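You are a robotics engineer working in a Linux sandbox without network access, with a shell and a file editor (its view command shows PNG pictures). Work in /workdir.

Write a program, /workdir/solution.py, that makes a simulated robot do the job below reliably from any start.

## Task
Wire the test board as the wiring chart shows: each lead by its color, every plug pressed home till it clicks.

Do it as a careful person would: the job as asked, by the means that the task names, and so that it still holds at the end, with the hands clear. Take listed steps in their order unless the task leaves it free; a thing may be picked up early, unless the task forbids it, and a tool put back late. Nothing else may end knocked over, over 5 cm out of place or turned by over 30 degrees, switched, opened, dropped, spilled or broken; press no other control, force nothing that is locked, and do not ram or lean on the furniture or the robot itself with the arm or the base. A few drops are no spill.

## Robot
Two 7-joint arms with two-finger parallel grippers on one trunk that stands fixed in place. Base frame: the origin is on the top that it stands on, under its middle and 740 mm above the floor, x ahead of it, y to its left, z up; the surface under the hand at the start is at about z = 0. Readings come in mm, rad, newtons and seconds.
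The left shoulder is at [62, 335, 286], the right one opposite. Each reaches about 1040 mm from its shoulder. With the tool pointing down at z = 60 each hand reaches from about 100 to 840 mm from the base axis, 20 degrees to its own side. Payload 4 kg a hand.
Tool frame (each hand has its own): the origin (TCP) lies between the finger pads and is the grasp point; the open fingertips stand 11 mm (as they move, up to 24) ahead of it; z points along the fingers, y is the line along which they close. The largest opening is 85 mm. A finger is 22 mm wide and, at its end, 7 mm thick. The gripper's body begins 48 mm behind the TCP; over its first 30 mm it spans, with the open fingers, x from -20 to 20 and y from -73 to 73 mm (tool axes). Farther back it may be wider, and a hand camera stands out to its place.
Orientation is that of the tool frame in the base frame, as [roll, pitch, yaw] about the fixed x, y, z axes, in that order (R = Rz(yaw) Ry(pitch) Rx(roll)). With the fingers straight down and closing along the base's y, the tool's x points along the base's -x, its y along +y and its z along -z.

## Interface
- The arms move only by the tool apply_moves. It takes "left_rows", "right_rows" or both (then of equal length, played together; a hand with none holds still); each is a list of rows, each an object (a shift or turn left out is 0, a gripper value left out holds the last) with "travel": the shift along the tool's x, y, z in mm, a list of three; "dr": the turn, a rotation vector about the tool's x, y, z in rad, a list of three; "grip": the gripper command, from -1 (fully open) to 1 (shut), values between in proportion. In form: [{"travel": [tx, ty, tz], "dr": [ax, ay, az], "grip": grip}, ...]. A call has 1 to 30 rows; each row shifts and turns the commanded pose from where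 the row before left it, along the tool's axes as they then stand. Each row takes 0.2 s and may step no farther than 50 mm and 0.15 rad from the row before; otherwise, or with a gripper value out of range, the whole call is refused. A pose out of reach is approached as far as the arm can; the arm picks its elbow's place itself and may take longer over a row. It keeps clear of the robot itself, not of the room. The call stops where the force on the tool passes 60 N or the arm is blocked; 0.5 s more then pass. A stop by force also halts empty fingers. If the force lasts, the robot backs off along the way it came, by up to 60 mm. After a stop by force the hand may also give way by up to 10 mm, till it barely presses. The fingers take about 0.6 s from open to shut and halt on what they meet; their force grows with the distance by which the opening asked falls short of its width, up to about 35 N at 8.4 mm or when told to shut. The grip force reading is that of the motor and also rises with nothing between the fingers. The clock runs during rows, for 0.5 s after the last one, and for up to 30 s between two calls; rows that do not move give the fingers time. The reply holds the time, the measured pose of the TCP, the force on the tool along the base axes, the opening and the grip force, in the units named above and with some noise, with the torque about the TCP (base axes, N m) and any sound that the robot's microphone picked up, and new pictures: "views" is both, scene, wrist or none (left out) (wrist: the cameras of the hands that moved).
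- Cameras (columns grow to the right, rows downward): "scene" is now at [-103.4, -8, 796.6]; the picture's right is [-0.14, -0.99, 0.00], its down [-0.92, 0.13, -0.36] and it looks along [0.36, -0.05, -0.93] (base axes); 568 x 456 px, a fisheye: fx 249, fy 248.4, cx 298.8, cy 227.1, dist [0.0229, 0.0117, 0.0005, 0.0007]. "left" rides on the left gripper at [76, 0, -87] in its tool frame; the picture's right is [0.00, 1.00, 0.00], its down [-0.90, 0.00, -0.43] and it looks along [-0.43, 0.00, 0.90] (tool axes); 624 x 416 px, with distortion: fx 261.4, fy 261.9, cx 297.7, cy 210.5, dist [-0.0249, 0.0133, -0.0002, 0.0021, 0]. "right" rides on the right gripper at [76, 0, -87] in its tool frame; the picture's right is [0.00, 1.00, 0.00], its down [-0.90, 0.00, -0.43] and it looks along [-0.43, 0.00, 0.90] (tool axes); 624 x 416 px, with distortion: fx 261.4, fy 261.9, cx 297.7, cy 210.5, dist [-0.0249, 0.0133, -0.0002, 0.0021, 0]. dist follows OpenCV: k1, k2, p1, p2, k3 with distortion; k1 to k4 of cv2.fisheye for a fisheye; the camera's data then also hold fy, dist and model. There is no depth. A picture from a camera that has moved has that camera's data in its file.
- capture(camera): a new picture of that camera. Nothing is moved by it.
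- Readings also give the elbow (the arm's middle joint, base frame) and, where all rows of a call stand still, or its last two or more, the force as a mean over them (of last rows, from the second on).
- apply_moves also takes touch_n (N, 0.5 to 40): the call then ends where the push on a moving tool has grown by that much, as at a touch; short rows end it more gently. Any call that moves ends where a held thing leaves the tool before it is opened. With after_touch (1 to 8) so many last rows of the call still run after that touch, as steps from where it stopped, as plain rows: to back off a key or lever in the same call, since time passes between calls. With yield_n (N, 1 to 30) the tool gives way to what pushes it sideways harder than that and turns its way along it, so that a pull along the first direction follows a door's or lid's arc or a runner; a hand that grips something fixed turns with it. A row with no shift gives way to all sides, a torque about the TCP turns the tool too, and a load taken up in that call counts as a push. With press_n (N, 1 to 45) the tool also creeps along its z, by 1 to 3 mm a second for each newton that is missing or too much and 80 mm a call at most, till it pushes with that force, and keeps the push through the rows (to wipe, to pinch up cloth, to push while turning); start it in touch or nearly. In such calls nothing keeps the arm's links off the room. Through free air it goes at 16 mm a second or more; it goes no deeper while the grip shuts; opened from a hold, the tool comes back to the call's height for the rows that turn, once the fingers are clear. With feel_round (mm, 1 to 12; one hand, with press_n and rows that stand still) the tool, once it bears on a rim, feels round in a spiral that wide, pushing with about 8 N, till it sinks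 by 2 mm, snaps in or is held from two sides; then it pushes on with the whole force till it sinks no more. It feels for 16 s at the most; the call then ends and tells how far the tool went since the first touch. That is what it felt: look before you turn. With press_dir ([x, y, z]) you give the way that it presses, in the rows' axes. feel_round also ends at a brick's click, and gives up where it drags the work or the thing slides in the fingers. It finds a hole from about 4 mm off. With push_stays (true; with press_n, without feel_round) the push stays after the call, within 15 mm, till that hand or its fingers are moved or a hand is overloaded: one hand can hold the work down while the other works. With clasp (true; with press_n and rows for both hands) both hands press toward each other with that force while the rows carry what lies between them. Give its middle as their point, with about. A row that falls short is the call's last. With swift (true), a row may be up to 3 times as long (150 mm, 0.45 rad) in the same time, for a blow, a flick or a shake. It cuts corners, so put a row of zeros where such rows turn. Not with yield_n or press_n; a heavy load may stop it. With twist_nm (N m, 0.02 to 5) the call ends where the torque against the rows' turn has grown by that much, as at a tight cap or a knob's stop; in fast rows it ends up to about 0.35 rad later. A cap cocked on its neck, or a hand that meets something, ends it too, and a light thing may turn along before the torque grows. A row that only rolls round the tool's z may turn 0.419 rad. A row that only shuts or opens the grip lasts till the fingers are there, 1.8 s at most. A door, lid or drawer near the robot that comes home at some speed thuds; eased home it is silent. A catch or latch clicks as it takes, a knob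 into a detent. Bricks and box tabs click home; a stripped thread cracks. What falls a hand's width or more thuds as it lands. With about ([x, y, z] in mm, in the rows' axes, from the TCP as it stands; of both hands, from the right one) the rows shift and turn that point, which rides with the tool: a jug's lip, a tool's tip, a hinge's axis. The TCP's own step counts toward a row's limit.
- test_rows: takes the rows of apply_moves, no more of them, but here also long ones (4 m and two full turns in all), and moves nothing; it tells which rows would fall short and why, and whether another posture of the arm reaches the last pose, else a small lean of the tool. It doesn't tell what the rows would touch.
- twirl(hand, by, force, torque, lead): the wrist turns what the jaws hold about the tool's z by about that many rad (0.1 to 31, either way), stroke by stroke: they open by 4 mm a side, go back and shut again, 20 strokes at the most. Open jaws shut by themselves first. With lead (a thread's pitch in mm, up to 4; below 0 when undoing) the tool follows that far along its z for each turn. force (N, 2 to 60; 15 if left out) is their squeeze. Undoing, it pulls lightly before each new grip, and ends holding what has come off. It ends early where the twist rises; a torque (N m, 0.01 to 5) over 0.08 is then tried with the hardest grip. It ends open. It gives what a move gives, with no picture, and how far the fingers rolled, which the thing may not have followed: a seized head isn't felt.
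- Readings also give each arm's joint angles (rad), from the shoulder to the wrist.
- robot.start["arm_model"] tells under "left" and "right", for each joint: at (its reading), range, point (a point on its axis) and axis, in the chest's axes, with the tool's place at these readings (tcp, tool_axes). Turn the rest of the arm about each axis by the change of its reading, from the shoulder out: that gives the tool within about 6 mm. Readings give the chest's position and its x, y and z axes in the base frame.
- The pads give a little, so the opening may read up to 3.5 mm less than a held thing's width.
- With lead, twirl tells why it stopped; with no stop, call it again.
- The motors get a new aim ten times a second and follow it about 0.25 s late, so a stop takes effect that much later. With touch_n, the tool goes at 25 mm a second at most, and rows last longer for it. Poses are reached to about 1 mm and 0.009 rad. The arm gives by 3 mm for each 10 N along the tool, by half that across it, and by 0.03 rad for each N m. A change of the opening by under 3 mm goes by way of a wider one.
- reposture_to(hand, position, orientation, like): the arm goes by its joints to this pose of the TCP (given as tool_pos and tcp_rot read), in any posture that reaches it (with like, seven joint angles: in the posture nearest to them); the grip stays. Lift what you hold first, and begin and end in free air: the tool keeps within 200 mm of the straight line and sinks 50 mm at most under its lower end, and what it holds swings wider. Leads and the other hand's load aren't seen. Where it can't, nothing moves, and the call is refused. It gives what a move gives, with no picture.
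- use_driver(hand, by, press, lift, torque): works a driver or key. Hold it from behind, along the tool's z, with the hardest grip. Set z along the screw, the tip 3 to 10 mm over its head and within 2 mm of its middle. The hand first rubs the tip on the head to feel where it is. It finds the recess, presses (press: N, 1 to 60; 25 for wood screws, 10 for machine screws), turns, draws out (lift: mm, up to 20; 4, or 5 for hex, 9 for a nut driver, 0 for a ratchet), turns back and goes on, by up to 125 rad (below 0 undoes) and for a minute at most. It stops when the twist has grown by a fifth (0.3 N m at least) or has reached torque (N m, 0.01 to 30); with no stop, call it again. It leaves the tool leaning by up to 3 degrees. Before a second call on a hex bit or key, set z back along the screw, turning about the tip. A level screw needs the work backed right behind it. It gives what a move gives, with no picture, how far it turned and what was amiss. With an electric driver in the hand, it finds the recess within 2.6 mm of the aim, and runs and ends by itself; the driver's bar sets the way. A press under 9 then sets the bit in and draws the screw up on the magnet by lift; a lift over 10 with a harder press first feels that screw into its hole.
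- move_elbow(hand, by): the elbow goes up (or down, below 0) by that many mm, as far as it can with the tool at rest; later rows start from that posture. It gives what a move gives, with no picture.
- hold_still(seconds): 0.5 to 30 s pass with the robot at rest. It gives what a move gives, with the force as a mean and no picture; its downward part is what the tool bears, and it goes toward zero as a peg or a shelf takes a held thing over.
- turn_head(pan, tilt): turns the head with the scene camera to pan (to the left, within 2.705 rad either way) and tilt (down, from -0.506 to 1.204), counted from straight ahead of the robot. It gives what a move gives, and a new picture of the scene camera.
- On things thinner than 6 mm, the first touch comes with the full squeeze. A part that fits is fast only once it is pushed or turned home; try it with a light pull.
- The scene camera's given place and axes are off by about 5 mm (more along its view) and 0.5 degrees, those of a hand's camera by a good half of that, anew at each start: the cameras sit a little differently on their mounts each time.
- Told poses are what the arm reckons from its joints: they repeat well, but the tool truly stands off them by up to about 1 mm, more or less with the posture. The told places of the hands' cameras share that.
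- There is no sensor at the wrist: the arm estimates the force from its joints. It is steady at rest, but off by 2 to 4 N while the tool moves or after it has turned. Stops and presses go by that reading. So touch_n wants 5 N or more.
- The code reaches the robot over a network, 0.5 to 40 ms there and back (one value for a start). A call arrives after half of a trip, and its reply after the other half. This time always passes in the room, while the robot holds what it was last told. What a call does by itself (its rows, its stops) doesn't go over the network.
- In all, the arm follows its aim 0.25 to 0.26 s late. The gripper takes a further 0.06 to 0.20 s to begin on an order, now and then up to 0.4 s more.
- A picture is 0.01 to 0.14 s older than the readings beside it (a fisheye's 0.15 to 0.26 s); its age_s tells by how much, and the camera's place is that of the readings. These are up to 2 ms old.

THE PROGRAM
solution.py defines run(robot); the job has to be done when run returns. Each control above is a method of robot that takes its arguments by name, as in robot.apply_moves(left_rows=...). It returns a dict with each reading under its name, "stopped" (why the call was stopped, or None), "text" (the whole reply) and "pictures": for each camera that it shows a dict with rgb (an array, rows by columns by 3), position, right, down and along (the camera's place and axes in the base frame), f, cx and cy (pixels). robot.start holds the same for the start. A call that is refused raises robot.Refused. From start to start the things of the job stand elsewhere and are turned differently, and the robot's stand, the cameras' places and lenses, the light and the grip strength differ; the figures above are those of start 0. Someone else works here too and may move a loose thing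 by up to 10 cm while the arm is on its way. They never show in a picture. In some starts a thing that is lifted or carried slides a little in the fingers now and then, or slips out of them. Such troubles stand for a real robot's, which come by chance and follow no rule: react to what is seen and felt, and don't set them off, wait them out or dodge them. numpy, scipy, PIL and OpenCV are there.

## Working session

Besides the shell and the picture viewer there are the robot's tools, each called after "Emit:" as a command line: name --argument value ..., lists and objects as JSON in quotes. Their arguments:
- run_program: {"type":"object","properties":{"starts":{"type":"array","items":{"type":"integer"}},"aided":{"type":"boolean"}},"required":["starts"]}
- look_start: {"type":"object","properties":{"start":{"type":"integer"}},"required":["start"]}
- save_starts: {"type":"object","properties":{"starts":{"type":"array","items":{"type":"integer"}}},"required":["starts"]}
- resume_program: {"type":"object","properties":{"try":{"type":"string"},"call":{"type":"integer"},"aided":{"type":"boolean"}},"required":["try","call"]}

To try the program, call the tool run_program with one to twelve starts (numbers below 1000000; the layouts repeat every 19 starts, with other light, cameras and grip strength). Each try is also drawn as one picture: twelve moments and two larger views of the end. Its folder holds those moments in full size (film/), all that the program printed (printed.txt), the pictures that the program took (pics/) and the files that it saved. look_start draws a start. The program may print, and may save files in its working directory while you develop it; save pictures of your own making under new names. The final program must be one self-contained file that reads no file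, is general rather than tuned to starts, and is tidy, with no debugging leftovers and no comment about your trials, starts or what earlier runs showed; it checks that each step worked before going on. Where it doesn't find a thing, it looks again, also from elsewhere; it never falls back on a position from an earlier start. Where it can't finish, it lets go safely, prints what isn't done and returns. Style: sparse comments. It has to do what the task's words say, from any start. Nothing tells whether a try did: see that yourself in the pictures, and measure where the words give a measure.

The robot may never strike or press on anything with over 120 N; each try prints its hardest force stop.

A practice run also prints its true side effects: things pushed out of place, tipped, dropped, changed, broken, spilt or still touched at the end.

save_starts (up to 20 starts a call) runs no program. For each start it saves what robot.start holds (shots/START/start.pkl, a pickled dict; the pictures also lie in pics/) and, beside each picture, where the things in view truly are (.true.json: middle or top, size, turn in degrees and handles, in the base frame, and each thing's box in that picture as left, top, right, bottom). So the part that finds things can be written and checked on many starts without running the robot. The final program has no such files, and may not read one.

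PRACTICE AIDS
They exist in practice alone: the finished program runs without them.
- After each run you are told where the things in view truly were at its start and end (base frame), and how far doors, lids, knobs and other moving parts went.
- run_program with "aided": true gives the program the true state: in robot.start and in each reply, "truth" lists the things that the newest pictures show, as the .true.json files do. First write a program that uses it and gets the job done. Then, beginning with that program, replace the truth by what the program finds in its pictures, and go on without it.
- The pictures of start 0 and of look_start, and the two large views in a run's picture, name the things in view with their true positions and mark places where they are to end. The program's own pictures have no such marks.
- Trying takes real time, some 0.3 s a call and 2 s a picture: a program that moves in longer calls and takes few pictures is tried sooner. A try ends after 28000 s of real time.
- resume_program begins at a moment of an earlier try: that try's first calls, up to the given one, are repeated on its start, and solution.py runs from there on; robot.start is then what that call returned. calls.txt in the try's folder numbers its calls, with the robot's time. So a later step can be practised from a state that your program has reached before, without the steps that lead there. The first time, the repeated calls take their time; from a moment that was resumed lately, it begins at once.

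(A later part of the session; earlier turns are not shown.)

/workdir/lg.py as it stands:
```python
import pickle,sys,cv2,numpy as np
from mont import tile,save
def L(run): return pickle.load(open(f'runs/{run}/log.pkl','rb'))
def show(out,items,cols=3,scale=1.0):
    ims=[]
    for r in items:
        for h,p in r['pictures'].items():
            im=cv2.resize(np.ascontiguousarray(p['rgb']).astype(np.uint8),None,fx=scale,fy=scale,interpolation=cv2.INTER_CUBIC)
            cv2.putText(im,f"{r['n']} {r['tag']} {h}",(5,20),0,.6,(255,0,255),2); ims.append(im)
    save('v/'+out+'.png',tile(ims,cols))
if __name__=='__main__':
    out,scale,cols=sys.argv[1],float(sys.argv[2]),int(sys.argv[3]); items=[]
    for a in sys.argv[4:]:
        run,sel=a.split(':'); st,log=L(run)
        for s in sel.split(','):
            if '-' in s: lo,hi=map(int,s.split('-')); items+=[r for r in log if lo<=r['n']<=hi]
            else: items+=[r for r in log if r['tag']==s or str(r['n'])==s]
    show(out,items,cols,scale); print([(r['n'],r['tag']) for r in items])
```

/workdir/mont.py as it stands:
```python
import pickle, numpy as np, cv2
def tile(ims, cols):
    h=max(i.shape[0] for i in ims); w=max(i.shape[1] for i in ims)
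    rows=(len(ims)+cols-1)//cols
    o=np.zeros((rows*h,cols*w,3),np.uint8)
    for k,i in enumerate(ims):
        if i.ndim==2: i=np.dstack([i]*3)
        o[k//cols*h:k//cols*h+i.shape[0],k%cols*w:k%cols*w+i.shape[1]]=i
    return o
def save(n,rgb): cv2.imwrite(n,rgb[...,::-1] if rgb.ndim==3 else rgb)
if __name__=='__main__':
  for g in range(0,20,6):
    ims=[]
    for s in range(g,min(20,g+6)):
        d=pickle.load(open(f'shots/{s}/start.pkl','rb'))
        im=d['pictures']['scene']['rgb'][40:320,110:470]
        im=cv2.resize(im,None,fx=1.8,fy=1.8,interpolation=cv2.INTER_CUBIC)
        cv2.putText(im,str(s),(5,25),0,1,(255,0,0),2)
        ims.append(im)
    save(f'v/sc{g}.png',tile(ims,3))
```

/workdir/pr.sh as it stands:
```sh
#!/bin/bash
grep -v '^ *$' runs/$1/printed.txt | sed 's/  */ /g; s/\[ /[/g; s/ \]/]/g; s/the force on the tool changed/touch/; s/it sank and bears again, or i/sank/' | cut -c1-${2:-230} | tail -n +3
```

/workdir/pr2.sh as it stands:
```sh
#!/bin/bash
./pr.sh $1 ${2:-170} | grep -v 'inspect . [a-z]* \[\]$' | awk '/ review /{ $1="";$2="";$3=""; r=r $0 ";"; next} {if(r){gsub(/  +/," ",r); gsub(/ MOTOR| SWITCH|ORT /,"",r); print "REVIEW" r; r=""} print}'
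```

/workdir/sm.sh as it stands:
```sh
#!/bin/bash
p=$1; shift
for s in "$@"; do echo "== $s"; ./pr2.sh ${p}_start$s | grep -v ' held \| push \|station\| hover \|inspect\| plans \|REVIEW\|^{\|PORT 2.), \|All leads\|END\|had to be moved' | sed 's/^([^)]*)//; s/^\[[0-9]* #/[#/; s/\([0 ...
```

Emit:
run_program --starts '[94,42,91,41,69,27,77,79,82,85,98,104]' --aided true

```text
start 94: the program ran to its end; ended at 982 s after 503 calls; force stops 0; side effects: none; picture: runs/029_start94/film.png
truly, at the start (base frame, mm): red lead middle [280.0, -275.0, 3.0]; red plug middle [170.0, -245.0, 7.0], turned -95.0 degrees; red plug middle [167.0, -287.0, 7.0], turned -95.0 degrees; yellow lead middle [315.0, 263.0, 27.0]; yellow plug middle [209.0, 276.0, 7.0], turned -80.0 degrees; yellow plug middle [216.0, 234.0, 7.0], turned -80.0 degrees; green lead middle [280.0, -144.0, 3.0]; green plug middle [164.0, -122.0, 7.0], turned -79.0 degrees; green plug middle [172.0, -164.0, 7.0], turned -79.0 degrees; blue lead middle [296.0, 395.0, 3.0]; blue plug middle [184.0, 373.0, 7.0], turned -90.0 degrees; white lead middle [508.0, -298.0, 3.0]; white plug middle [393.0, -301.0, 7.0], turned -78.0 degrees; white plug middle [402.0, -342.0, 7.0], turned -78.0 degrees; wiring chart middle [602.0, 32.0, 133.0], turned -84.0 degrees; lift motor middle [325.0, 530.0, 17.0], turned -86.0 degrees
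truly, at the end (base frame, mm): red lead middle [415.0, 21.0, 63.0]; red plug middle [324.0, 16.0, 54.0], turned -150.0 degrees; red plug middle [432.0, 42.0, 57.0], turned 120.0 degrees; yellow lead middle [332.0, 200.0, 99.0]; yellow plug middle [302.0, 109.0, 53.0], turned -90.0 degrees; green lead middle [345.0, 7.0, 90.0]; blue lead middle [345.0, 219.0, 86.0]; blue plug middle [355.0, 141.0, 53.0], turned -90.0 degrees; blue plug middle [420.0, 217.0, 56.0], turned 89.0 degrees; white lead middle [363.0, -59.0, 82.0]; white plug middle [420.0, -70.0, 49.0], turned -90.0 degrees; white plug middle [355.0, 47.0, 53.0], turned -90.0 degrees; green gear middle [240.0, 650.0, 6.0], turned 46.0 degrees; red gear middle [240.0, 555.0, 6.0], turned 97.0 degrees; brass pinion middle [320.0, 660.0, 12.0], turned 29.0 degrees; black pinion middle [320.0, 600.0, 6.0], turned 80.0 degrees
 review BATTERY 0.82 0.4
[966 #496] review POWER 0.55 2.6
[966 #496] review PORT 2 0.82 1.0
[966 #496] review LEFT MOTOR 0.68 2.0
[966 #496] review PORT 3 0.85 1.0
[966 #496] review RIGHT MOTOR 0.75 -0.4
[966 #496] review INTAKE MOTOR 0.71 1.4
[966 #496] review PORT 5 0.67 0.3
[966 #496] review PORT 8 0.77 -1.2
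[966 #496] review BUMP SWITCH 0.69 -1.5
All leads are wired as the chart shows.
[980 #502] END 10 cpu 74 ['snap', 'snap', 'snap', 'snap', 'snap', 'snap', 'snap', 'snap', 'snap', 'snap']

start 42: the program ran to its end; ended at 1241 s after 612 calls; force stops 0; side effects: none; picture: runs/029_start42/film.png
truly, at the start (base frame, mm): red lead middle [274.0, -160.0, 3.0]; red plug middle [157.0, -156.0, 7.0], turned -67.0 degrees; red plug middle [174.0, -194.0, 7.0], turned -67.0 degrees; yellow lead middle [414.0, 317.0, 3.0]; yellow plug middle [301.0, 338.0, 7.0], turned -90.0 degrees; yellow plug middle [301.0, 297.0, 7.0], turned -90.0 degrees; green lead middle [240.0, -137.0, 5.0]; green plug middle [148.0, -68.0, 7.0], turned -113.0 degrees; green plug middle [131.0, -106.0, 7.0], turned -113.0 degrees; blue lead middle [253.0, 349.0, 3.0]; white lead middle [270.0, -377.0, 3.0]; white plug middle [162.0, -337.0, 7.0], turned -100.0 degrees; wiring chart middle [609.0, 88.0, 133.0], turned -86.0 degrees; lift motor middle [325.0, 530.0, 17.0], turned -86.0 degrees
truly, at the end (base frame, mm): red lead middle [382.0, 83.0, 92.0]; red plug middle [324.0, 16.0, 54.0], turned 150.0 degrees; red plug middle [432.0, 41.0, 57.0], turned 31.0 degrees; yellow lead middle [366.0, 187.0, 107.0]; yellow plug middle [315.0, 216.0, 57.0], turned 90.0 degrees; yellow plug middle [302.0, 110.0, 53.0], turned 90.0 degrees; green lead middle [257.0, -9.0, 79.0]; green plug middle [315.0, -83.0, 56.0], turned 91.0 degrees; green plug middle [302.0, 78.0, 53.0], turned -91.0 degrees; blue lead middle [341.0, 224.0, 86.0]; blue plug middle [355.0, 140.0, 53.0], turned -90.0 degrees; blue plug middle [420.0, 217.0, 56.0], turned 90.0 degrees; white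 lead middle [338.0, -34.0, 68.0]; white plug middle [420.0, -70.0, 49.0], turned 90.0 degrees; white plug middle [355.0, 47.0, 53.0], turned -90.0 degrees; green gear middle [240.0, 650.0, 6.0], turned 46.0 degrees
R 0.88 1.0
[1222 #605] review BATTERY 0.92 0.6
[1222 #605] review LEFT MOTOR 0.49 -0.6
[1222 #605] review PORT 2 0.77 1.5
[1222 #605] review RIGHT MOTOR 0.75 -1.0
[1222 #605] review PORT 3 0.78 2.6
[1222 #605] review INTAKE MOTOR 0.74 0.0
[1222 #605] review PORT 5 0.82 -1.0
[1222 #605] review BUMP SWITCH 0.61 -0.5
[1222 #605] review PORT 8 0.75 -1.2
All leads are wired as the chart shows.
[1240 #611] END 10 cpu 98 ['snap', 'snap', 'snap', 'snap', 'snap', 'snap', 'snap', 'snap', 'snap', 'snap']

start 91: the program ran to its end; ended at 1150 s after 582 calls; force stops 0; side effects: none; picture: runs/029_start91/film.png
truly, at the start (base frame, mm): red lead middle [457.0, -229.0, 3.0]; red plug middle [345.0, -215.0, 7.0], turned -87.0 degrees; red plug middle [347.0, -257.0, 7.0], turned -87.0 degrees; yellow lead middle [498.0, 380.0, 3.0]; yellow plug middle [391.0, 340.0, 7.0], turned -58.0 degrees; yellow plug middle [412.0, 304.0, 7.0], turned -59.0 degrees; green lead middle [237.0, -111.0, 3.0]; green plug middle [206.0, -18.0, 7.0], turned -82.0 degrees; green plug middle [212.0, -60.0, 7.0], turned -82.0 degrees; blue lead middle [299.0, 336.0, 3.0]; blue plug middle [201.0, 396.0, 7.0], turned -111.0 degrees; blue plug middle [186.0, 357.0, 7.0], turned -111.0 degrees; white lead middle [314.0, -350.0, 3.0]; white plug middle [200.0, -334.0, 7.0], turned -87.0 degrees; white plug middle [202.0, -376.0, 7.0], turned -87.0 degrees; wiring chart middle [608.0, 73.0, 133.0], turned -86.0 degrees
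truly, at the end (base frame, mm): red lead middle [407.0, 58.0, 79.0]; red plug middle [324.0, 16.0, 54.0], turned -90.0 degrees; red plug middle [432.0, 42.0, 56.0], turned 120.0 degrees; yellow lead middle [259.0, 180.0, 127.0]; yellow plug middle [302.0, 110.0, 53.0], turned 90.0 degrees; green lead middle [322.0, 2.0, 97.0]; green plug middle [302.0, 78.0, 53.0], turned -90.0 degrees; green plug middle [315.0, -83.0, 56.0], turned 90.0 degrees; blue lead middle [349.0, 226.0, 76.0]; blue plug middle [355.0, 140.0, 53.0], turned -90.0 degrees; blue plug middle [420.0, 217.0, 56.0], turned 89.0 degrees; white lead middle [346.0, -15.0, 69.0]; white plug middle [420.0, -70.0, 49.0], turned 90.0 degrees; white plug middle [355.0, 48.0, 53.0], turned -90.0 degrees; green gear middle [240.0, 650.0, 6.0], turned 46.0 degrees; red gear middle [240.0, 555.0, 6.0], turned 97.0 degrees
ER 0.65 0.3
[1134 #575] review BATTERY 0.63 0.4
[1134 #575] review PORT 2 0.76 1.0
[1134 #575] review LEFT MOTOR 0.76 1.2
[1134 #575] review PORT 3 0.84 1.0
[1134 #575] review RIGHT MOTOR 0.82 -0.2
[1134 #575] review PORT 5 0.88 1.0
[1134 #575] review INTAKE MOTOR 0.83 -0.2
[1134 #575] review BUMP SWITCH 0.59 -1.2
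[1134 #575] review PORT 8 0.47 -1.7
All leads are wired as the chart shows.
[1149 #581] END 10 cpu 99 ['snap', 'snap', 'snap', 'snap', 'snap', 'snap', 'snap', 'snap', 'snap', 'snap']

start 41: the program ran to its end; ended at 1028 s after 527 calls; force stops 0; side effects: none; picture: runs/029_start41/film.png
truly, at the start (base frame, mm): red lead middle [284.0, -265.0, 3.0]; red plug middle [171.0, -267.0, 7.0], turned -100.0 degrees; yellow lead middle [303.0, 198.0, 12.0]; yellow plug middle [197.0, 167.0, 7.0], turned -66.0 degrees; yellow plug middle [214.0, 129.0, 7.0], turned -65.0 degrees; green lead middle [286.0, -209.0, 15.0]; green plug middle [207.0, -131.0, 7.0], turned -84.0 degrees; green plug middle [212.0, -173.0, 7.0], turned -83.0 degrees; blue lead middle [362.0, 266.0, 3.0]; blue plug middle [261.0, 322.0, 7.0], turned -109.0 degrees; blue plug middle [248.0, 282.0, 7.0], turned -109.0 degrees; white lead middle [237.0, -455.0, 3.0]; white plug middle [161.0, -369.0, 7.0], turned -128.0 degrees; wiring chart middle [606.0, 21.0, 133.0], turned -91.0 degrees; lift motor middle [325.0, 430.0, 17.0], turned -86.0 degrees
truly, at the end (base frame, mm): red lead middle [389.0, -125.0, 119.0]; yellow lead middle [338.0, 69.0, 153.0]; yellow plug middle [302.0, 10.0, 53.0], turned -90.0 degrees; green lead middle [323.0, -61.0, 70.0]; green plug middle [302.0, -21.0, 53.0], turned 89.0 degrees; green plug middle [315.0, -183.0, 56.0], turned 90.0 degrees; blue lead middle [338.0, 105.0, 70.0]; blue plug middle [355.0, 40.0, 53.0], turned -90.0 degrees; blue plug middle [420.0, 117.0, 56.0], turned 90.0 degrees; white lead middle [337.0, -133.0, 67.0]; white plug middle [420.0, -170.0, 49.0], turned 90.0 degrees; white plug middle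 [355.0, -53.0, 53.0], turned -90.0 degrees; green gear middle [240.0, 550.0, 6.0], turned 46.0 degrees; brass pinion middle [320.0, 560.0, 12.0], turned 29.0 degrees; black pinion middle [320.0, 500.0, 6.0], turned 80.0 degrees; red gear middle [240.0, 455.0, 6.0], turned 97.0 degrees
ER 0.92 0.4
[1013 #520] review BATTERY 0.86 -0.9
[1013 #520] review LEFT MOTOR 0.84 1.3
[1013 #520] review PORT 2 0.85 1.0
[1013 #520] review PORT 3 0.54 8.5
[1013 #520] review RIGHT MOTOR 0.66 0.2
[1013 #520] review PORT 5 0.42 -0.5
[1013 #520] review INTAKE MOTOR 0.88 2.0
[1013 #520] review PORT 8 0.76 -1.0
[1013 #520] review BUMP SWITCH 0.60 -1.5
All leads are wired as the chart shows.
[1026 #526] END 10 cpu 79 ['snap', 'snap', 'snap', 'snap', 'snap', 'snap', 'snap', 'snap', 'snap', 'snap']

start 69: the program ran to its end; ended at 966 s after 496 calls; force stops 0; side effects: none; picture: runs/029_start69/film.png
truly, at the start (base frame, mm): red lead middle [291.0, -208.0, 3.0]; red plug middle [177.0, -206.0, 7.0], turned -80.0 degrees; red plug middle [184.0, -248.0, 7.0], turned -80.0 degrees; yellow lead middle [237.0, 213.0, 13.0]; yellow plug middle [161.0, 286.0, 7.0], turned -119.0 degrees; yellow plug middle [141.0, 249.0, 7.0], turned -119.0 degrees; green lead middle [514.0, -171.0, 3.0]; green plug middle [401.0, -151.0, 7.0], turned -90.0 degrees; green plug middle [401.0, -193.0, 7.0], turned -90.0 degrees; blue lead middle [359.0, 356.0, 3.0]; blue plug middle [244.0, 352.0, 7.0], turned -78.0 degrees; blue plug middle [253.0, 311.0, 7.0], turned -78.0 degrees; white lead middle [326.0, -357.0, 3.0]; white plug middle [224.0, -304.0, 7.0], turned -107.0 degrees; white plug middle [212.0, -344.0, 7.0], turned -107.0 degrees; wiring chart middle [598.0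, 129.0, 133.0], turned -95.0 degrees
truly, at the end (base frame, mm): red lead middle [420.0, 28.0, 69.0]; red plug middle [324.0, 16.0, 54.0], turned -119.0 degrees; red plug middle [432.0, 43.0, 58.0], turned 86.0 degrees; yellow lead middle [292.0, 203.0, 65.0]; yellow plug middle [302.0, 109.0, 53.0], turned 91.0 degrees; yellow plug middle [315.0, 217.0, 56.0], turned 90.0 degrees; green lead middle [344.0, 5.0, 99.0]; green plug middle [302.0, 79.0, 53.0], turned 90.0 degrees; green plug middle [315.0, -83.0, 56.0], turned -90.0 degrees; blue lead middle [338.0, 218.0, 78.0]; blue plug middle [355.0, 140.0, 53.0], turned -90.0 degrees; blue plug middle [420.0, 217.0, 56.0], turned 90.0 degrees; white lead middle [422.0, 4.0, 133.0]; white plug middle [420.0, -70.0, 49.0], turned -90.0 degrees; white plug middle [355.0, 48.0, 53.0], turned -89.0 degrees; green gear middle [240.0, 650.0, 6.0], turned 46.0 degrees
view BATTERY 0.69 1.9
[951 #489] review POWER 0.75 -1.2
[951 #489] review PORT 2 0.79 3.4
[951 #489] review LEFT MOTOR 0.74 -0.5
[951 #489] review PORT 3 0.90 1.0
[951 #489] review RIGHT MOTOR 0.91 1.0
[951 #489] review PORT 5 0.70 -1.0
[951 #489] review INTAKE MOTOR 0.84 -0.6
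[951 #489] review BUMP SWITCH 0.66 -0.6
[951 #489] review PORT 8 0.82 -0.7
All leads are wired as the chart shows.
[965 #495] END 10 cpu 68 ['snap', 'snap', 'snap', 'snap', 'snap', 'snap', 'snap', 'snap', 'snap', 'snap']

start 27: the program ran to its end; ended at 1098 s after 579 calls; force stops 0; side effects: none; picture: runs/029_start27/film.png
truly, at the start (base frame, mm): red lead middle [449.0, -268.0, 3.0]; red plug middle [336.0, -256.0, 7.0], turned -86.0 degrees; red plug middle [339.0, -298.0, 7.0], turned -86.0 degrees; yellow lead middle [234.0, 291.0, 3.0]; yellow plug middle [134.0, 256.0, 7.0], turned -77.0 degrees; yellow plug middle [143.0, 215.0, 7.0], turned -77.0 degrees; green lead middle [306.0, -234.0, 3.0]; green plug middle [222.0, -155.0, 7.0], turned -123.0 degrees; green plug middle [199.0, -190.0, 7.0], turned -123.0 degrees; blue lead middle [256.0, 462.0, 3.0]; white lead middle [315.0, -308.0, 3.0]; white plug middle [219.0, -258.0, 7.0], turned -65.0 degrees; white plug middle [237.0, -296.0, 7.0], turned -65.0 degrees; wiring chart middle [614.0, 118.0, 133.0], turned -90.0 degrees
truly, at the end (base frame, mm): red lead middle [375.0, 95.0, 75.0]; red plug middle [323.0, 16.0, 55.0], turned -89.0 degrees; red plug middle [432.0, 42.0, 56.0], turned 31.0 degrees; yellow lead middle [369.0, 161.0, 107.0]; yellow plug middle [302.0, 110.0, 53.0], turned -90.0 degrees; green lead middle [250.0, -17.0, 121.0]; blue lead middle [336.0, 206.0, 72.0]; blue plug middle [355.0, 140.0, 53.0], turned -91.0 degrees; blue plug middle [420.0, 217.0, 56.0], turned 89.0 degrees; white lead middle [391.0, 32.0, 63.0]; white plug middle [420.0, -70.0, 49.0], turned 91.0 degrees; white plug middle [356.0, 47.0, 53.0], turned 90.0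 degrees; green gear middle [240.0, 650.0, 6.0], turned 46.0 degrees; red gear middle [240.0, 555.0, 6.0], turned 97.0 degrees; brass pinion middle [320.0, 660.0, 12.0], turned 29.0 degrees; black pinion middle [320.0, 600.0, 6.0], turned 80.0 degrees
TTERY 0.89 0.2
[1083 #572] review POWER 0.92 1.2
[1083 #572] review LEFT MOTOR 0.69 1.7
[1083 #572] review PORT 2 0.73 1.6
[1083 #572] review RIGHT MOTOR 0.93 -0.8
[1083 #572] review PORT 3 0.83 0.0
[1083 #572] review INTAKE MOTOR 0.62 1.0
[1083 #572] review PORT 5 0.59 0.0
[1083 #572] review PORT 8 0.59 -1.0
[1083 #572] review BUMP SWITCH 0.62 -1.0
All leads are wired as the chart shows.
[1097 #578] END 10 cpu 79 ['snap', 'snap', 'snap', 'snap', 'snap', 'snap', 'snap', 'snap', 'snap', 'snap']

start 77: the program ran to its end; ended at 1078 s after 553 calls; force stops 0; side effects: none; picture: runs/029_start77/film.png
truly, at the start (base frame, mm): red lead middle [469.0, -347.0, 3.0]; red plug middle [357.0, -324.0, 7.0], turned -91.0 degrees; red plug middle [357.0, -366.0, 7.0], turned -91.0 degrees; yellow lead middle [281.0, 112.0, 36.0]; yellow plug middle [189.0, 182.0, 7.0], turned -116.0 degrees; yellow plug middle [205.0, 154.0, 7.0], turned -121.0 degrees; green lead middle [303.0, -240.0, 3.0]; green plug middle [192.0, -217.0, 7.0], turned -60.0 degrees; green plug middle [213.0, -253.0, 7.0], turned -60.0 degrees; blue lead middle [280.0, 256.0, 3.0]; blue plug middle [198.0, 337.0, 7.0], turned -124.0 degrees; blue plug middle [175.0, 302.0, 7.0], turned -124.0 degrees; white lead middle [479.0, -429.0, 3.0]; white plug middle [364.0, -424.0, 7.0], turned -82.0 degrees; white plug middle [370.0, -466.0, 7.0], turned -82.0 degrees; wiring chart middle [608.0, -5.0, 133.0], turned -94.0 degrees
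truly, at the end (base frame, mm): red lead middle [418.0, -59.0, 73.0]; red plug middle [324.0, -84.0, 55.0], turned -90.0 degrees; red plug middle [432.0, -59.0, 58.0], turned 91.0 degrees; yellow lead middle [312.0, 79.0, 66.0]; yellow plug middle [315.0, 117.0, 56.0], turned 90.0 degrees; yellow plug middle [302.0, 9.0, 53.0], turned 90.0 degrees; green lead middle [318.0, -95.0, 100.0]; green plug middle [301.0, -22.0, 53.0], turned -90.0 degrees; green plug middle [315.0, -183.0, 56.0], turned 90.0 degrees; blue lead middle [351.0, 124.0, 81.0]; blue plug middle [355.0, 40.0, 53.0], turned -90.0 degrees; blue plug middle [420.0, 117.0, 56.0], turned 90.0 degrees; white lead middle [397.0, -113.0, 147.0]; white plug middle [420.0, -170.0, 49.0], turned -90.0 degrees; white plug middle [355.0, -52.0, 53.0], turned -90.0 degrees; green gear middle [240.0, 550.0, 6.0], turned 46.0 degrees
TERY 0.37 1.2
[1066 #547] review POWER 0.63 -0.5
[1066 #547] review LEFT MOTOR 0.77 0.0
[1066 #547] review PORT 2 0.87 1.5
[1066 #547] review PORT 3 0.87 0.5
[1066 #547] review RIGHT MOTOR 0.90 -0.6
[1066 #547] review PORT 5 0.85 0.6
[1066 #547] review INTAKE MOTOR 0.87 0.0
[1066 #547] review BUMP SWITCH 0.67 -1.0
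[1066 #547] review PORT 8 0.75 -1.5
All leads are wired as the chart shows.
[1077 #552] END 10 cpu 85 ['snap', 'snap', 'snap', 'snap', 'snap', 'snap', 'snap', 'snap', 'snap', 'snap']

start 79: the program ran to its end; ended at 1103 s after 559 calls; force stops 0; side effects: none; picture: runs/029_start79/film.png
truly, at the start (base frame, mm): red lead middle [284.0, -265.0, 3.0]; yellow lead middle [303.0, 198.0, 12.0]; yellow plug middle [197.0, 167.0, 7.0], turned -66.0 degrees; yellow plug middle [214.0, 129.0, 7.0], turned -65.0 degrees; green lead middle [286.0, -209.0, 15.0]; green plug middle [207.0, -131.0, 7.0], turned -84.0 degrees; green plug middle [212.0, -173.0, 7.0], turned -83.0 degrees; blue lead middle [362.0, 266.0, 3.0]; blue plug middle [261.0, 322.0, 7.0], turned -109.0 degrees; blue plug middle [248.0, 282.0, 7.0], turned -109.0 degrees; white lead middle [237.0, -455.0, 3.0]; white plug middle [161.0, -369.0, 7.0], turned -128.0 degrees; wiring chart middle [606.0, 21.0, 133.0], turned -91.0 degrees
truly, at the end (base frame, mm): red lead middle [389.0, -122.0, 122.0]; red plug middle [432.0, -57.0, 57.0], turned 179.0 degrees; yellow lead middle [373.0, 69.0, 114.0]; green lead middle [355.0, -103.0, 79.0]; green plug middle [315.0, -183.0, 56.0], turned 90.0 degrees; blue lead middle [340.0, 117.0, 77.0]; white lead middle [342.0, -132.0, 63.0]; white plug middle [355.0, -53.0, 53.0], turned -90.0 degrees; green gear middle [240.0, 550.0, 6.0], turned 46.0 degrees; brass pinion middle [320.0, 560.0, 12.0], turned 29.0 degrees; black pinion middle [320.0, 500.0, 6.0], turned 80.0 degrees; red gear middle [240.0, 455.0, 6.0], turned 97.0 degrees; lift motor middle [325.0, 430.0, 17.0], turned -86.0 degrees; cover plate middle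 [410.0, 497.0, 20.0], turned -90.0 degrees; plate rest middle [410.0, 495.0, 7.0], turned -90.0 degrees
TTERY 0.87 -1.0
[1088 #552] review POWER 0.69 0.9
[1088 #552] review LEFT MOTOR 0.73 0.5
[1088 #552] review PORT 2 0.81 2.3
[1088 #552] review RIGHT MOTOR 0.62 0.4
[1088 #552] review PORT 3 0.83 2.0
[1088 #552] review PORT 5 0.50 0.4
[1088 #552] review INTAKE MOTOR 0.88 1.5
[1088 #552] review BUMP SWITCH 0.50 -1.5
[1088 #552] review PORT 8 0.77 -1.7
All leads are wired as the chart shows.
[1102 #558] END 10 cpu 87 ['snap', 'snap', 'snap', 'snap', 'snap', 'snap', 'snap', 'snap', 'snap', 'snap']

start 82: the program ran to its end; ended at 1153 s after 588 calls; force stops 0; side effects: none; picture: runs/029_start82/film.png
truly, at the start (base frame, mm): red lead middle [349.0, -417.0, 3.0]; red plug middle [238.0, -395.0, 7.0], turned -91.0 degrees; red plug middle [237.0, -437.0, 7.0], turned -91.0 degrees; yellow lead middle [339.0, 167.0, 3.0]; yellow plug middle [230.0, 198.0, 7.0], turned -98.0 degrees; yellow plug middle [224.0, 157.0, 7.0], turned -98.0 degrees; green lead middle [148.0, -285.0, 3.0]; green plug middle [125.0, -171.0, 7.0], turned -128.0 degrees; green plug middle [99.0, -204.0, 7.0], turned -128.0 degrees; blue lead middle [155.0, 201.0, 3.0]; blue plug middle [57.0, 201.0, 7.0], turned -105.0 degrees; blue plug middle [46.0, 161.0, 7.0], turned -105.0 degrees; white lead middle [189.0, -462.0, 3.0]; wiring chart middle [517.0, -125.0, 133.0], turned -90.0 degrees
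truly, at the end (base frame, mm): red lead middle [286.0, -84.0, 61.0]; red plug middle [224.0, -133.0, 55.0], turned -118.0 degrees; red plug middle [332.0, -108.0, 56.0], turned -180.0 degrees; yellow lead middle [247.0, -11.0, 88.0]; yellow plug middle [215.0, 67.0, 56.0], turned -90.0 degrees; yellow plug middle [202.0, -40.0, 53.0], turned 90.0 degrees; green lead middle [223.0, -139.0, 90.0]; green plug middle [215.0, -233.0, 56.0], turned 90.0 degrees; green plug middle [202.0, -72.0, 53.0], turned -90.0 degrees; blue lead middle [257.0, 45.0, 70.0]; blue plug middle [320.0, 67.0, 56.0], turned -90.0 degrees; blue plug middle [255.0, -10.0, 53.0], turned 90.0 degrees; white lead middle [335.0, -136.0, 80.0]; white plug middle [255.0, -103.0, 53.0], turned -89.0 degrees; white plug middle [320.0, -220.0, 49.0], turned 90.0 degrees; black pinion middle [220.0, 450.0, 6.0], turned 80.0 degrees
WER 0.33 5.8
[1139 #581] review BATTERY 0.66 -0.1
[1139 #581] review LEFT MOTOR 0.73 0.8
[1139 #581] review PORT 2 0.89 1.9
[1139 #581] review PORT 3 0.72 5.0
[1139 #581] review RIGHT MOTOR 0.87 0.1
[1139 #581] review PORT 5 0.53 0.2
[1139 #581] review INTAKE MOTOR 0.88 0.5
[1139 #581] review PORT 8 0.53 -0.8
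[1139 #581] review BUMP SWITCH 0.63 -0.7
All leads are wired as the chart shows.
[1152 #587] END 10 cpu 85 ['snap', 'snap', 'snap', 'snap', 'snap', 'snap', 'snap', 'snap', 'snap', 'snap']

start 85: the program ran to its end; ended at 1376 s after 702 calls; force stops 0; side effects: none; picture: runs/029_start85/film.png
truly, at the start (base frame, mm): red lead middle [229.0, -326.0, 3.0]; red plug middle [131.0, -274.0, 7.0], turned -69.0 degrees; red plug middle [146.0, -314.0, 7.0], turned -69.0 degrees; yellow lead middle [285.0, 174.0, 3.0]; yellow plug middle [171.0, 191.0, 7.0], turned -88.0 degrees; yellow plug middle [172.0, 149.0, 7.0], turned -88.0 degrees; green lead middle [398.0, -299.0, 3.0]; green plug middle [281.0, -288.0, 7.0], turned -76.0 degrees; green plug middle [291.0, -329.0, 7.0], turned -76.0 degrees; blue lead middle [192.0, 159.0, 5.0]; blue plug middle [76.0, 151.0, 7.0], turned -71.0 degrees; blue plug middle [90.0, 111.0, 7.0], turned -71.0 degrees; white lead middle [268.0, -431.0, 3.0]; wiring chart middle [524.0, -48.0, 133.0], turned -89.0 degrees
truly, at the end (base frame, mm): red lead middle [341.0, -146.0, 75.0]; yellow lead middle [205.0, 49.0, 94.0]; green lead middle [253.0, -154.0, 103.0]; green plug middle [253.0, -72.0, 53.0], turned -90.0 degrees; blue lead middle [379.0, 16.0, 67.0]; white lead middle [364.0, -156.0, 64.0]; brass pinion middle [270.0, 510.0, 12.0], turned 29.0 degrees; black pinion middle [270.0, 450.0, 6.0], turned 80.0 degrees; red gear middle [190.0, 405.0, 6.0], turned 97.0 degrees; cover plate middle [360.0, 447.0, 20.0], turned -90.0 degrees; lift motor middle [275.0, 380.0, 17.0], turned -86.0 degrees; gearbox leaflet middle [558.0, 700.0, 133.0], turned -90.0 degrees
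 review BATTERY 0.93 -0.5
[1363 #696] review PORT 2 0.83 1.8
[1363 #696] review LEFT MOTOR 0.91 0.3
[1363 #696] review PORT 3 0.91 1.0
[1363 #696] review RIGHT MOTOR 0.91 0.7
[1363 #696] review INTAKE MOTOR 0.94 0.5
[1363 #696] review PORT 5 0.85 0.6
[1363 #696] review PORT 8 0.76 -0.7
[1363 #696] review BUMP SWITCH 0.73 -1.5
All leads are wired as the chart shows.
[1375 #701] END 10 cpu 103 ['snap', 'snap', 'snap', 'snap', 'snap', 'snap', 'snap', 'snap', 'snap', 'thud', 'pop', 'snap', 'snap']

start 98: the program ran to its end; ended at 1014 s after 522 calls; force stops 0; side effects: none; picture: runs/029_start98/film.png
truly, at the start (base frame, mm): red lead middle [284.0, -265.0, 3.0]; red plug middle [178.0, -226.0, 7.0], turned -100.0 degrees; red plug middle [171.0, -267.0, 7.0], turned -100.0 degrees; yellow lead middle [303.0, 198.0, 12.0]; yellow plug middle [197.0, 167.0, 7.0], turned -66.0 degrees; yellow plug middle [214.0, 129.0, 7.0], turned -65.0 degrees; green lead middle [286.0, -209.0, 15.0]; green plug middle [207.0, -131.0, 7.0], turned -84.0 degrees; green plug middle [212.0, -173.0, 7.0], turned -83.0 degrees; blue lead middle [362.0, 266.0, 3.0]; blue plug middle [261.0, 322.0, 7.0], turned -109.0 degrees; blue plug middle [248.0, 282.0, 7.0], turned -109.0 degrees; white lead middle [237.0, -455.0, 3.0]; white plug middle [161.0, -369.0, 7.0], turned -128.0 degrees; wiring chart middle [606.0, 21.0, 133.0], turned -91.0 degrees
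truly, at the end (base frame, mm): red lead middle [432.0, -80.0, 82.0]; yellow lead middle [358.0, 59.0, 125.0]; yellow plug middle [302.0, 10.0, 53.0], turned -90.0 degrees; yellow plug middle [315.0, 117.0, 56.0], turned 90.0 degrees; green lead middle [354.0, -76.0, 59.0]; green plug middle [302.0, -22.0, 53.0], turned 90.0 degrees; blue lead middle [339.0, 117.0, 77.0]; blue plug middle [355.0, 40.0, 53.0], turned -90.0 degrees; blue plug middle [420.0, 117.0, 56.0], turned 90.0 degrees; white lead middle [337.0, -133.0, 66.0]; white plug middle [355.0, -53.0, 53.0], turned -90.0 degrees; green gear middle [240.0, 550.0, 6.0], turned 46.0 degrees; brass pinion middle [320.0, 560.0, 12.0], turned 29.0 degrees; black pinion middle [320.0, 500.0, 6.0], turned 80.0 degrees; red gear middle [240.0, 455.0, 6.0], turned 97.0 degrees; lift motor middle [325.0, 430.0, 17.0], turned -86.0 degrees
review POWER 0.94 0.2
[999 #515] review BATTERY 0.59 1.1
[999 #515] review PORT 2 0.88 2.0
[999 #515] review LEFT MOTOR 0.80 2.6
[999 #515] review RIGHT MOTOR 0.59 0.0
[999 #515] review PORT 3 0.79 1.7
[999 #515] review INTAKE MOTOR 0.84 1.5
[999 #515] review PORT 5 0.51 -0.5
[999 #515] review PORT 8 0.73 -0.8
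[999 #515] review BUMP SWITCH 0.69 -1.5
All leads are wired as the chart shows.
[1013 #521] END 10 cpu 79 ['snap', 'snap', 'snap', 'snap', 'snap', 'snap', 'snap', 'snap', 'snap', 'snap']

start 104: the program ran to its end; ended at 1056 s after 552 calls; force stops 0; side effects: none; picture: runs/029_start104/film.png
truly, at the start (base frame, mm): red lead middle [229.0, -326.0, 3.0]; red plug middle [131.0, -274.0, 7.0], turned -69.0 degrees; red plug middle [146.0, -314.0, 7.0], turned -69.0 degrees; yellow lead middle [285.0, 174.0, 3.0]; yellow plug middle [171.0, 191.0, 7.0], turned -88.0 degrees; yellow plug middle [172.0, 149.0, 7.0], turned -88.0 degrees; green lead middle [398.0, -299.0, 3.0]; green plug middle [281.0, -288.0, 7.0], turned -76.0 degrees; green plug middle [291.0, -329.0, 7.0], turned -76.0 degrees; blue lead middle [192.0, 159.0, 5.0]; blue plug middle [76.0, 151.0, 7.0], turned -71.0 degrees; blue plug middle [90.0, 111.0, 7.0], turned -71.0 degrees; white lead middle [268.0, -431.0, 3.0]; wiring chart middle [524.0, -48.0, 133.0], turned -89.0 degrees
truly, at the end (base frame, mm): red lead middle [369.0, -150.0, 68.0]; red plug middle [274.0, -134.0, 54.0], turned -151.0 degrees; red plug middle [382.0, -108.0, 56.0], turned -1.0 degrees; yellow lead middle [208.0, 50.0, 86.0]; yellow plug middle [252.0, -40.0, 53.0], turned -90.0 degrees; yellow plug middle [265.0, 67.0, 56.0], turned 90.0 degrees; green lead middle [210.0, -163.0, 107.0]; green plug middle [252.0, -72.0, 53.0], turned 90.0 degrees; green plug middle [265.0, -233.0, 56.0], turned 90.0 degrees; blue lead middle [380.0, 13.0, 69.0]; blue plug middle [370.0, 67.0, 56.0], turned -90.0 degrees; blue plug middle [305.0, -10.0, 53.0], turned 90.0 degrees; white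 lead middle [345.0, -165.0, 59.0]; white plug middle [370.0, -220.0, 49.0], turned 90.0 degrees; white plug middle [305.0, -103.0, 53.0], turned -90.0 degrees; green gear middle [190.0, 500.0, 6.0], turned 46.0 degrees
TERY 0.84 -0.9
[1039 #543] review POWER 0.88 1.0
[1039 #543] review LEFT MOTOR 0.78 0.5
[1039 #543] review PORT 2 0.79 0.5
[1039 #543] review RIGHT MOTOR 0.93 -1.0
[1039 #543] review PORT 3 0.87 0.5
[1039 #543] review INTAKE MOTOR 0.89 0.5
[1039 #543] review PORT 5 0.81 0.3
[1039 #543] review BUMP SWITCH 0.56 -1.7
[1039 #543] review PORT 8 0.88 -1.3
All leads are wired as the chart shows.
[1055 #551] END 10 cpu 79 ['snap', 'snap', 'snap', 'snap', 'snap', 'snap', 'snap', 'snap', 'snap', 'snap']
```

```bash
cd /workdir; ./sm.sh 029 94 42 91 41 69 27 77 79 82 85 98 104
```

```text
== 94
PO BA IN PO5 BU PO8 [#327] over yellow {'blue'}
LE PO2 RI PO3 

== 42
[#60] over red {'green'}
IN [#109] over blue {'yellow'}
BU PO8 [#203] over yellow {'blue'}
PO5 [#278] search yellow [[288, 316, 8], [293, 295, 22], [322, 288, 8]]
[#296] regrip [(-22.0), (22.0)] 21.5
[#300] regrip [(22.0)] 21.5
LE [#361] search yellow [[291, 300, 8], [291, 196, 20], [438, 288, 7], [334, 312, 7]]
[#370] tow left 2 [291 300 38.7] 30 [-0 0 -0.9] [3 1 9.1] pinched 15 [#383] laid [220 339 11.9] -24 15.9
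PO2 RI PO3 PO BA 

== 91
PO BA IN PO5 BU The white lead: the hand has no room at the plug.
[#284] tow right 1 [409 -139 36.8] 30 [0 0 -1.] [-1 1 4.9] pinched 14 [#297] laid [479 -200 13.] 122 14.1
PO8 LE PO2 RI [#483] tow right 0 [235 -33 35.7] 30 [0 0 -1.] [-0 -0 7.3] pinched 5 The green lead: it is caught on something.
[#503] tow right 1 [237 -61 35.3] 36 [0 0 -1.] [-28 2 4.4] pinched 0 The green lead: the fingers missed its cable.
PO3 

== 41
[#58] over red {'green'}
IN PO5 BU PO8 LE PO2 RI [#372] regrip [(22.0), (-22.0)] 21.2
PO3 PO [#454] tow right 1 [263 -234 39.2] 30 [-0 -0 -0.9] [4 0 10.7] pinched 14 [#467] laid [179 -240 10.4] 20 14.4
BA 

== 69
PO BA IN PO5 BU PO8 LE PO2 RI PO3 

== 27
PO BA IN PO5 BU [#282] narrowed [0 -0 11.]
The white lead: the fingers met something above the plug.
[#292] tow right 3 [270 -145 27.9] 36 [0 0 -1.] [-71 -47 1.2] pinched 2 [#306] laid [180 -100 4.1] 19 2.4
PO8 LE PO2 [#457] narrowed [0 -0 5.]
The green lead: the fingers met something above the plug.
[#477] narrowed [-0 -0 4.2]
The green lead: the fingers met something above the plug.
RI PO3 

== 77
PO BA IN PO5 BU PO8 [#340] over yellow {'blue'}
[#340] tow left 2 [254 160 38.7] 36 [-0 0 -0.9] [-42 0 12.7] pinched 2 [#353] laid [140 180 4.1] -18 2.5
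[#371] narrowed [1 -0 0.6]
LE PO2 RI PO3 

== 79
[#59] over red {'green'}
IN PO5 BU PO8 LE PO2 RI [#366] tow left 3 [241 -178 37.3] 36 [0 -0 -0.8] [-35 -5 10.4] pinched 3 [#384] laid [180 -39 -0.5] -47 3.0
PO3 PO [#486] tow right 1 [266 -235 39.3] 30 [-0 -0 -0.9] [4 1 10.5] pinched 14 [#499] laid [180 -239 10.5] 19 14.1
BA 

== 82
PO BA PO5 [#196] tow right 3 [95 97 27.5] 30 [0 -0 -0.9] [-6 -0 1.8] pinched 16 [#219] laid [139 180 7.3] 15 16.0
IN BU PO8 LE [#411] tow left 1 [258 123 40.1] 24 [-0 0 -0.9] [-35 0 4.] pinched 3 [#424] laid [159 220 2.4] -41 3.6
PO2 RI PO3 

== 85
PO [#105] tow right 2 [157 -236 30.2] 36 [-0 -0 -0.8] [-59 0 7.] pinched 0 The red lead: the fingers missed its cable.
[#126] tow right 1 [165 -293 24.8] 36 [-0 -0 -0.8] [-25 0 2.6] pinched 2 [#140] laid [200 -359 5.9] 39 3.1
BA PO5 IN BU PO8 LE PO2 RI [#528] search green [[262, -255, 20], [241, -242, 15], [220, -362, 10], [187, -433, 8]]
[#538] tow right 2 [224 -266 59.9] 36 [-0 -0 -0.9] [-39 1 -12.6] pinched 0 The green lead: the fingers missed its cable.
[#556] tow right 3 [245 -298 28.7] 36 [-0 0 -0.8] [-60 5 -11.1] pinched 3 [#569] laid [199 -339 16.2] -0 3.7
[#579] tow left 3 [232 -340 30.] 24 [0 -0 -0.9] [-32 -0 -6.8] pinched 5 [#597] laid [260 -400 7.7] -40 5.4
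!! [1180 #603] reposture_to None thud []
!! [1210 #617] apply_moves None pop []
RI PO3 

== 98
[#62] over red {'green'}
IN PO5 BU PO8 LE PO2 RI PO3 PO [#450] tow right 1 [266 -235 38.9] 30 [-0 -0 -0.9] [4 2 10.4] pinched 14 [#463] laid [180 -240 10.4] 20 14.1
BA 

== 104
PO [#102] tow right 2 [163 -243 30.6] 36 [-0 -0 -0.8] [-58 -0 7.5] pinched 0 The red lead: the fingers missed its cable.
BA PO5 [#209] tow left 3 [219 142 37.3] 36 [0 0 -1.] [-64 3 5.9] pinched 2 [#222] laid [219 219 3.1] -21 2.2
IN BU PO8 LE PO2 RI PO3 
```

```bash
cd /workdir && ./pr2.sh 029_start85 | awk -F'#' '{n=$2+0; if(n)m=n} m>=490 && m<=660' | cut -c1-170 | grep -v 'review\| push\| held\|station' | head -50; sed -n '586,606p' runs/029_start85/calls.txt | tr '\n' ';'; python3 lg.py a 0.6 4 029_start85:500-503,530-625
```

```text
[940 #494] SEATED ('RIGHT MOTOR', 'green')
[947 #499] inspect r green ['0.43 [240.4 -263.1 28.5] h-110 [0.2 0.1 1.]']
[1010 #528] search green [[262.0, -255.0, 20.0], [241.0, -242.0, 15.0], [220.0, -362.0, 10.0], [187.0, -433.0, 8.0]]
[1040 #538] inspect r green ['0.78 [238.2 -241.1 19.7] h-121 [-0.8 -0.2 0.6]', '0.49 [212.5 -392.5 10.4] h-126 [0. 0.9 0.5]']
[1040 #538] plans []
[1040 #538] tow right 2.1 [224.7 -266. 59.9] 36 [-0.2 -0.3 -0.9] [-39.1 1.9 -12.6]
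([-0.2 5.3 -0.7] 0.76)[1058 #546] pinched [0.3 -0.6 -1.1] 0.0 
The green lead: the fingers missed its cable.
[1078 #556] inspect r green ['0.90 [235.8 -225.1 18.7] h-77 [-0.1 -0. 1.]']
[1078 #556] plans []
[1078 #556] tow right 3.3 [245.3 -298.5 28.7] 36 [-0. 0.6 -0.8] [-60.1 5.5 -11.1]
([-11.2 4.1 -0.2] 0.75)[1102 #565] pinched [-0.3 -0. -1.] 3.7 
[1114 #569] laid [199.9 -339.4 16.2] -0.3460479355462999 3.7
The green lead: its plug had to be moved to where a hand can take it.
[1130 #579] inspect r green ['0.97 [224.6 -315. 9.6] h-72 [-0.2 0. 1.]', '0.30 [322. -331.4 27.5] h-138 [-0.6 -0. 0.8]']
[1130 #579] plans ['PORT 3 r 10.3 (46, 1.3) 32 cr0.9/30']
[1130 #579] tow left 3.2 [232.9 -340.3 30.] 24 [0.1 -0.3 -0.9] [-32.8 -0.4 -6.8]
([0.9 0.5 -0.7] 0.91)[1157 #593] pinched [-0.3 -0.1 -2.4] 5.4 
[1170 #597] laid [260. -400.1 7.7] -40.70799777479243 5.4
The green lead: its plug had to be moved to where a hand can take it.
!! [1180 #603] reposture_to None thud []
!! [1210 #617] apply_moves None pop []
[1259 #638] SEATED ('RIGHT MOTOR', 'green')
REVIEW POWER 0.93 0.0; BATTERY 0.93 -0.5; P2 0.86 0.5; LEFT 0.93 0.5; RIGHT 0.89 1.0; INTAKE 0.94 0.5; P5 0.86 0.5; P8 0.77 -0.5; BUMP 0.74 -1.5;
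[1281 #650] inspect r green ['0.87 [373.8 -378.2 7.8] h97 [0. -0.1 1.]']
[1281 #650] plans ['PORT 3 r 3.0 (46, 1.3) 32 cr0.0/30']
([-0.1 0.7 -0.2] 0.99)[1292 #654] hover 0.00 [373.7 -377.4 7.5] h97 [-0. -0.1 1.] ([376.0, -379.0, 7.0], -83.0, 90)
([0. -0.2 -0.1] 0.99)[1293 #655] hover 0.00 [373.8 -377.6 7.4] h97 [-0. -0.1 1.] ([376.0, -379.0, 7.0], -83.0, 90)
([0.2 0.1 0.3] 1.00)[1295 #657] hover 0.00 [373.9 -377.6 7.7] h97 [-0. -0.1 1.] ([376.0, -379.0, 7.0], -83.0, 90)
586 1147.0 s reposture_to;587 1148.3 s apply_moves;588 1150.0 s apply_moves;589 1150.8 s apply_moves;590 1152.7 s apply_moves;591 1154.6 s apply_moves;592 1156.3 s apply_moves;593 1157.0 s apply_moves;594 1163.6 s apply_moves;595 1166.6 s reposture_to;596 1167.7 s apply_moves;597 1169.6 s apply_moves;598 1171.4 s apply_moves;599 1172.5 s apply_moves;600 1173.4 s apply_moves;601 1176.0 s apply_moves;602 1176.9 s apply_moves;603 1179.8 s reposture_to;604 1182.2 s reposture_to;605 1184.2 s reposture_to;606 1186.3 s reposture_to;[(501, 'inspect'), (531, 'inspect'), (533, 'inspect'), (536, 'inspect'), (538, 'inspect'), (541, ''), (546, ''), (554, 'inspect'), (556, 'inspect'), (560, ''), (565, ''), (577, 'inspect'), (579, 'inspect'), (588, ''), (593, ''), (619, 'held'), (623, 'held')]
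```

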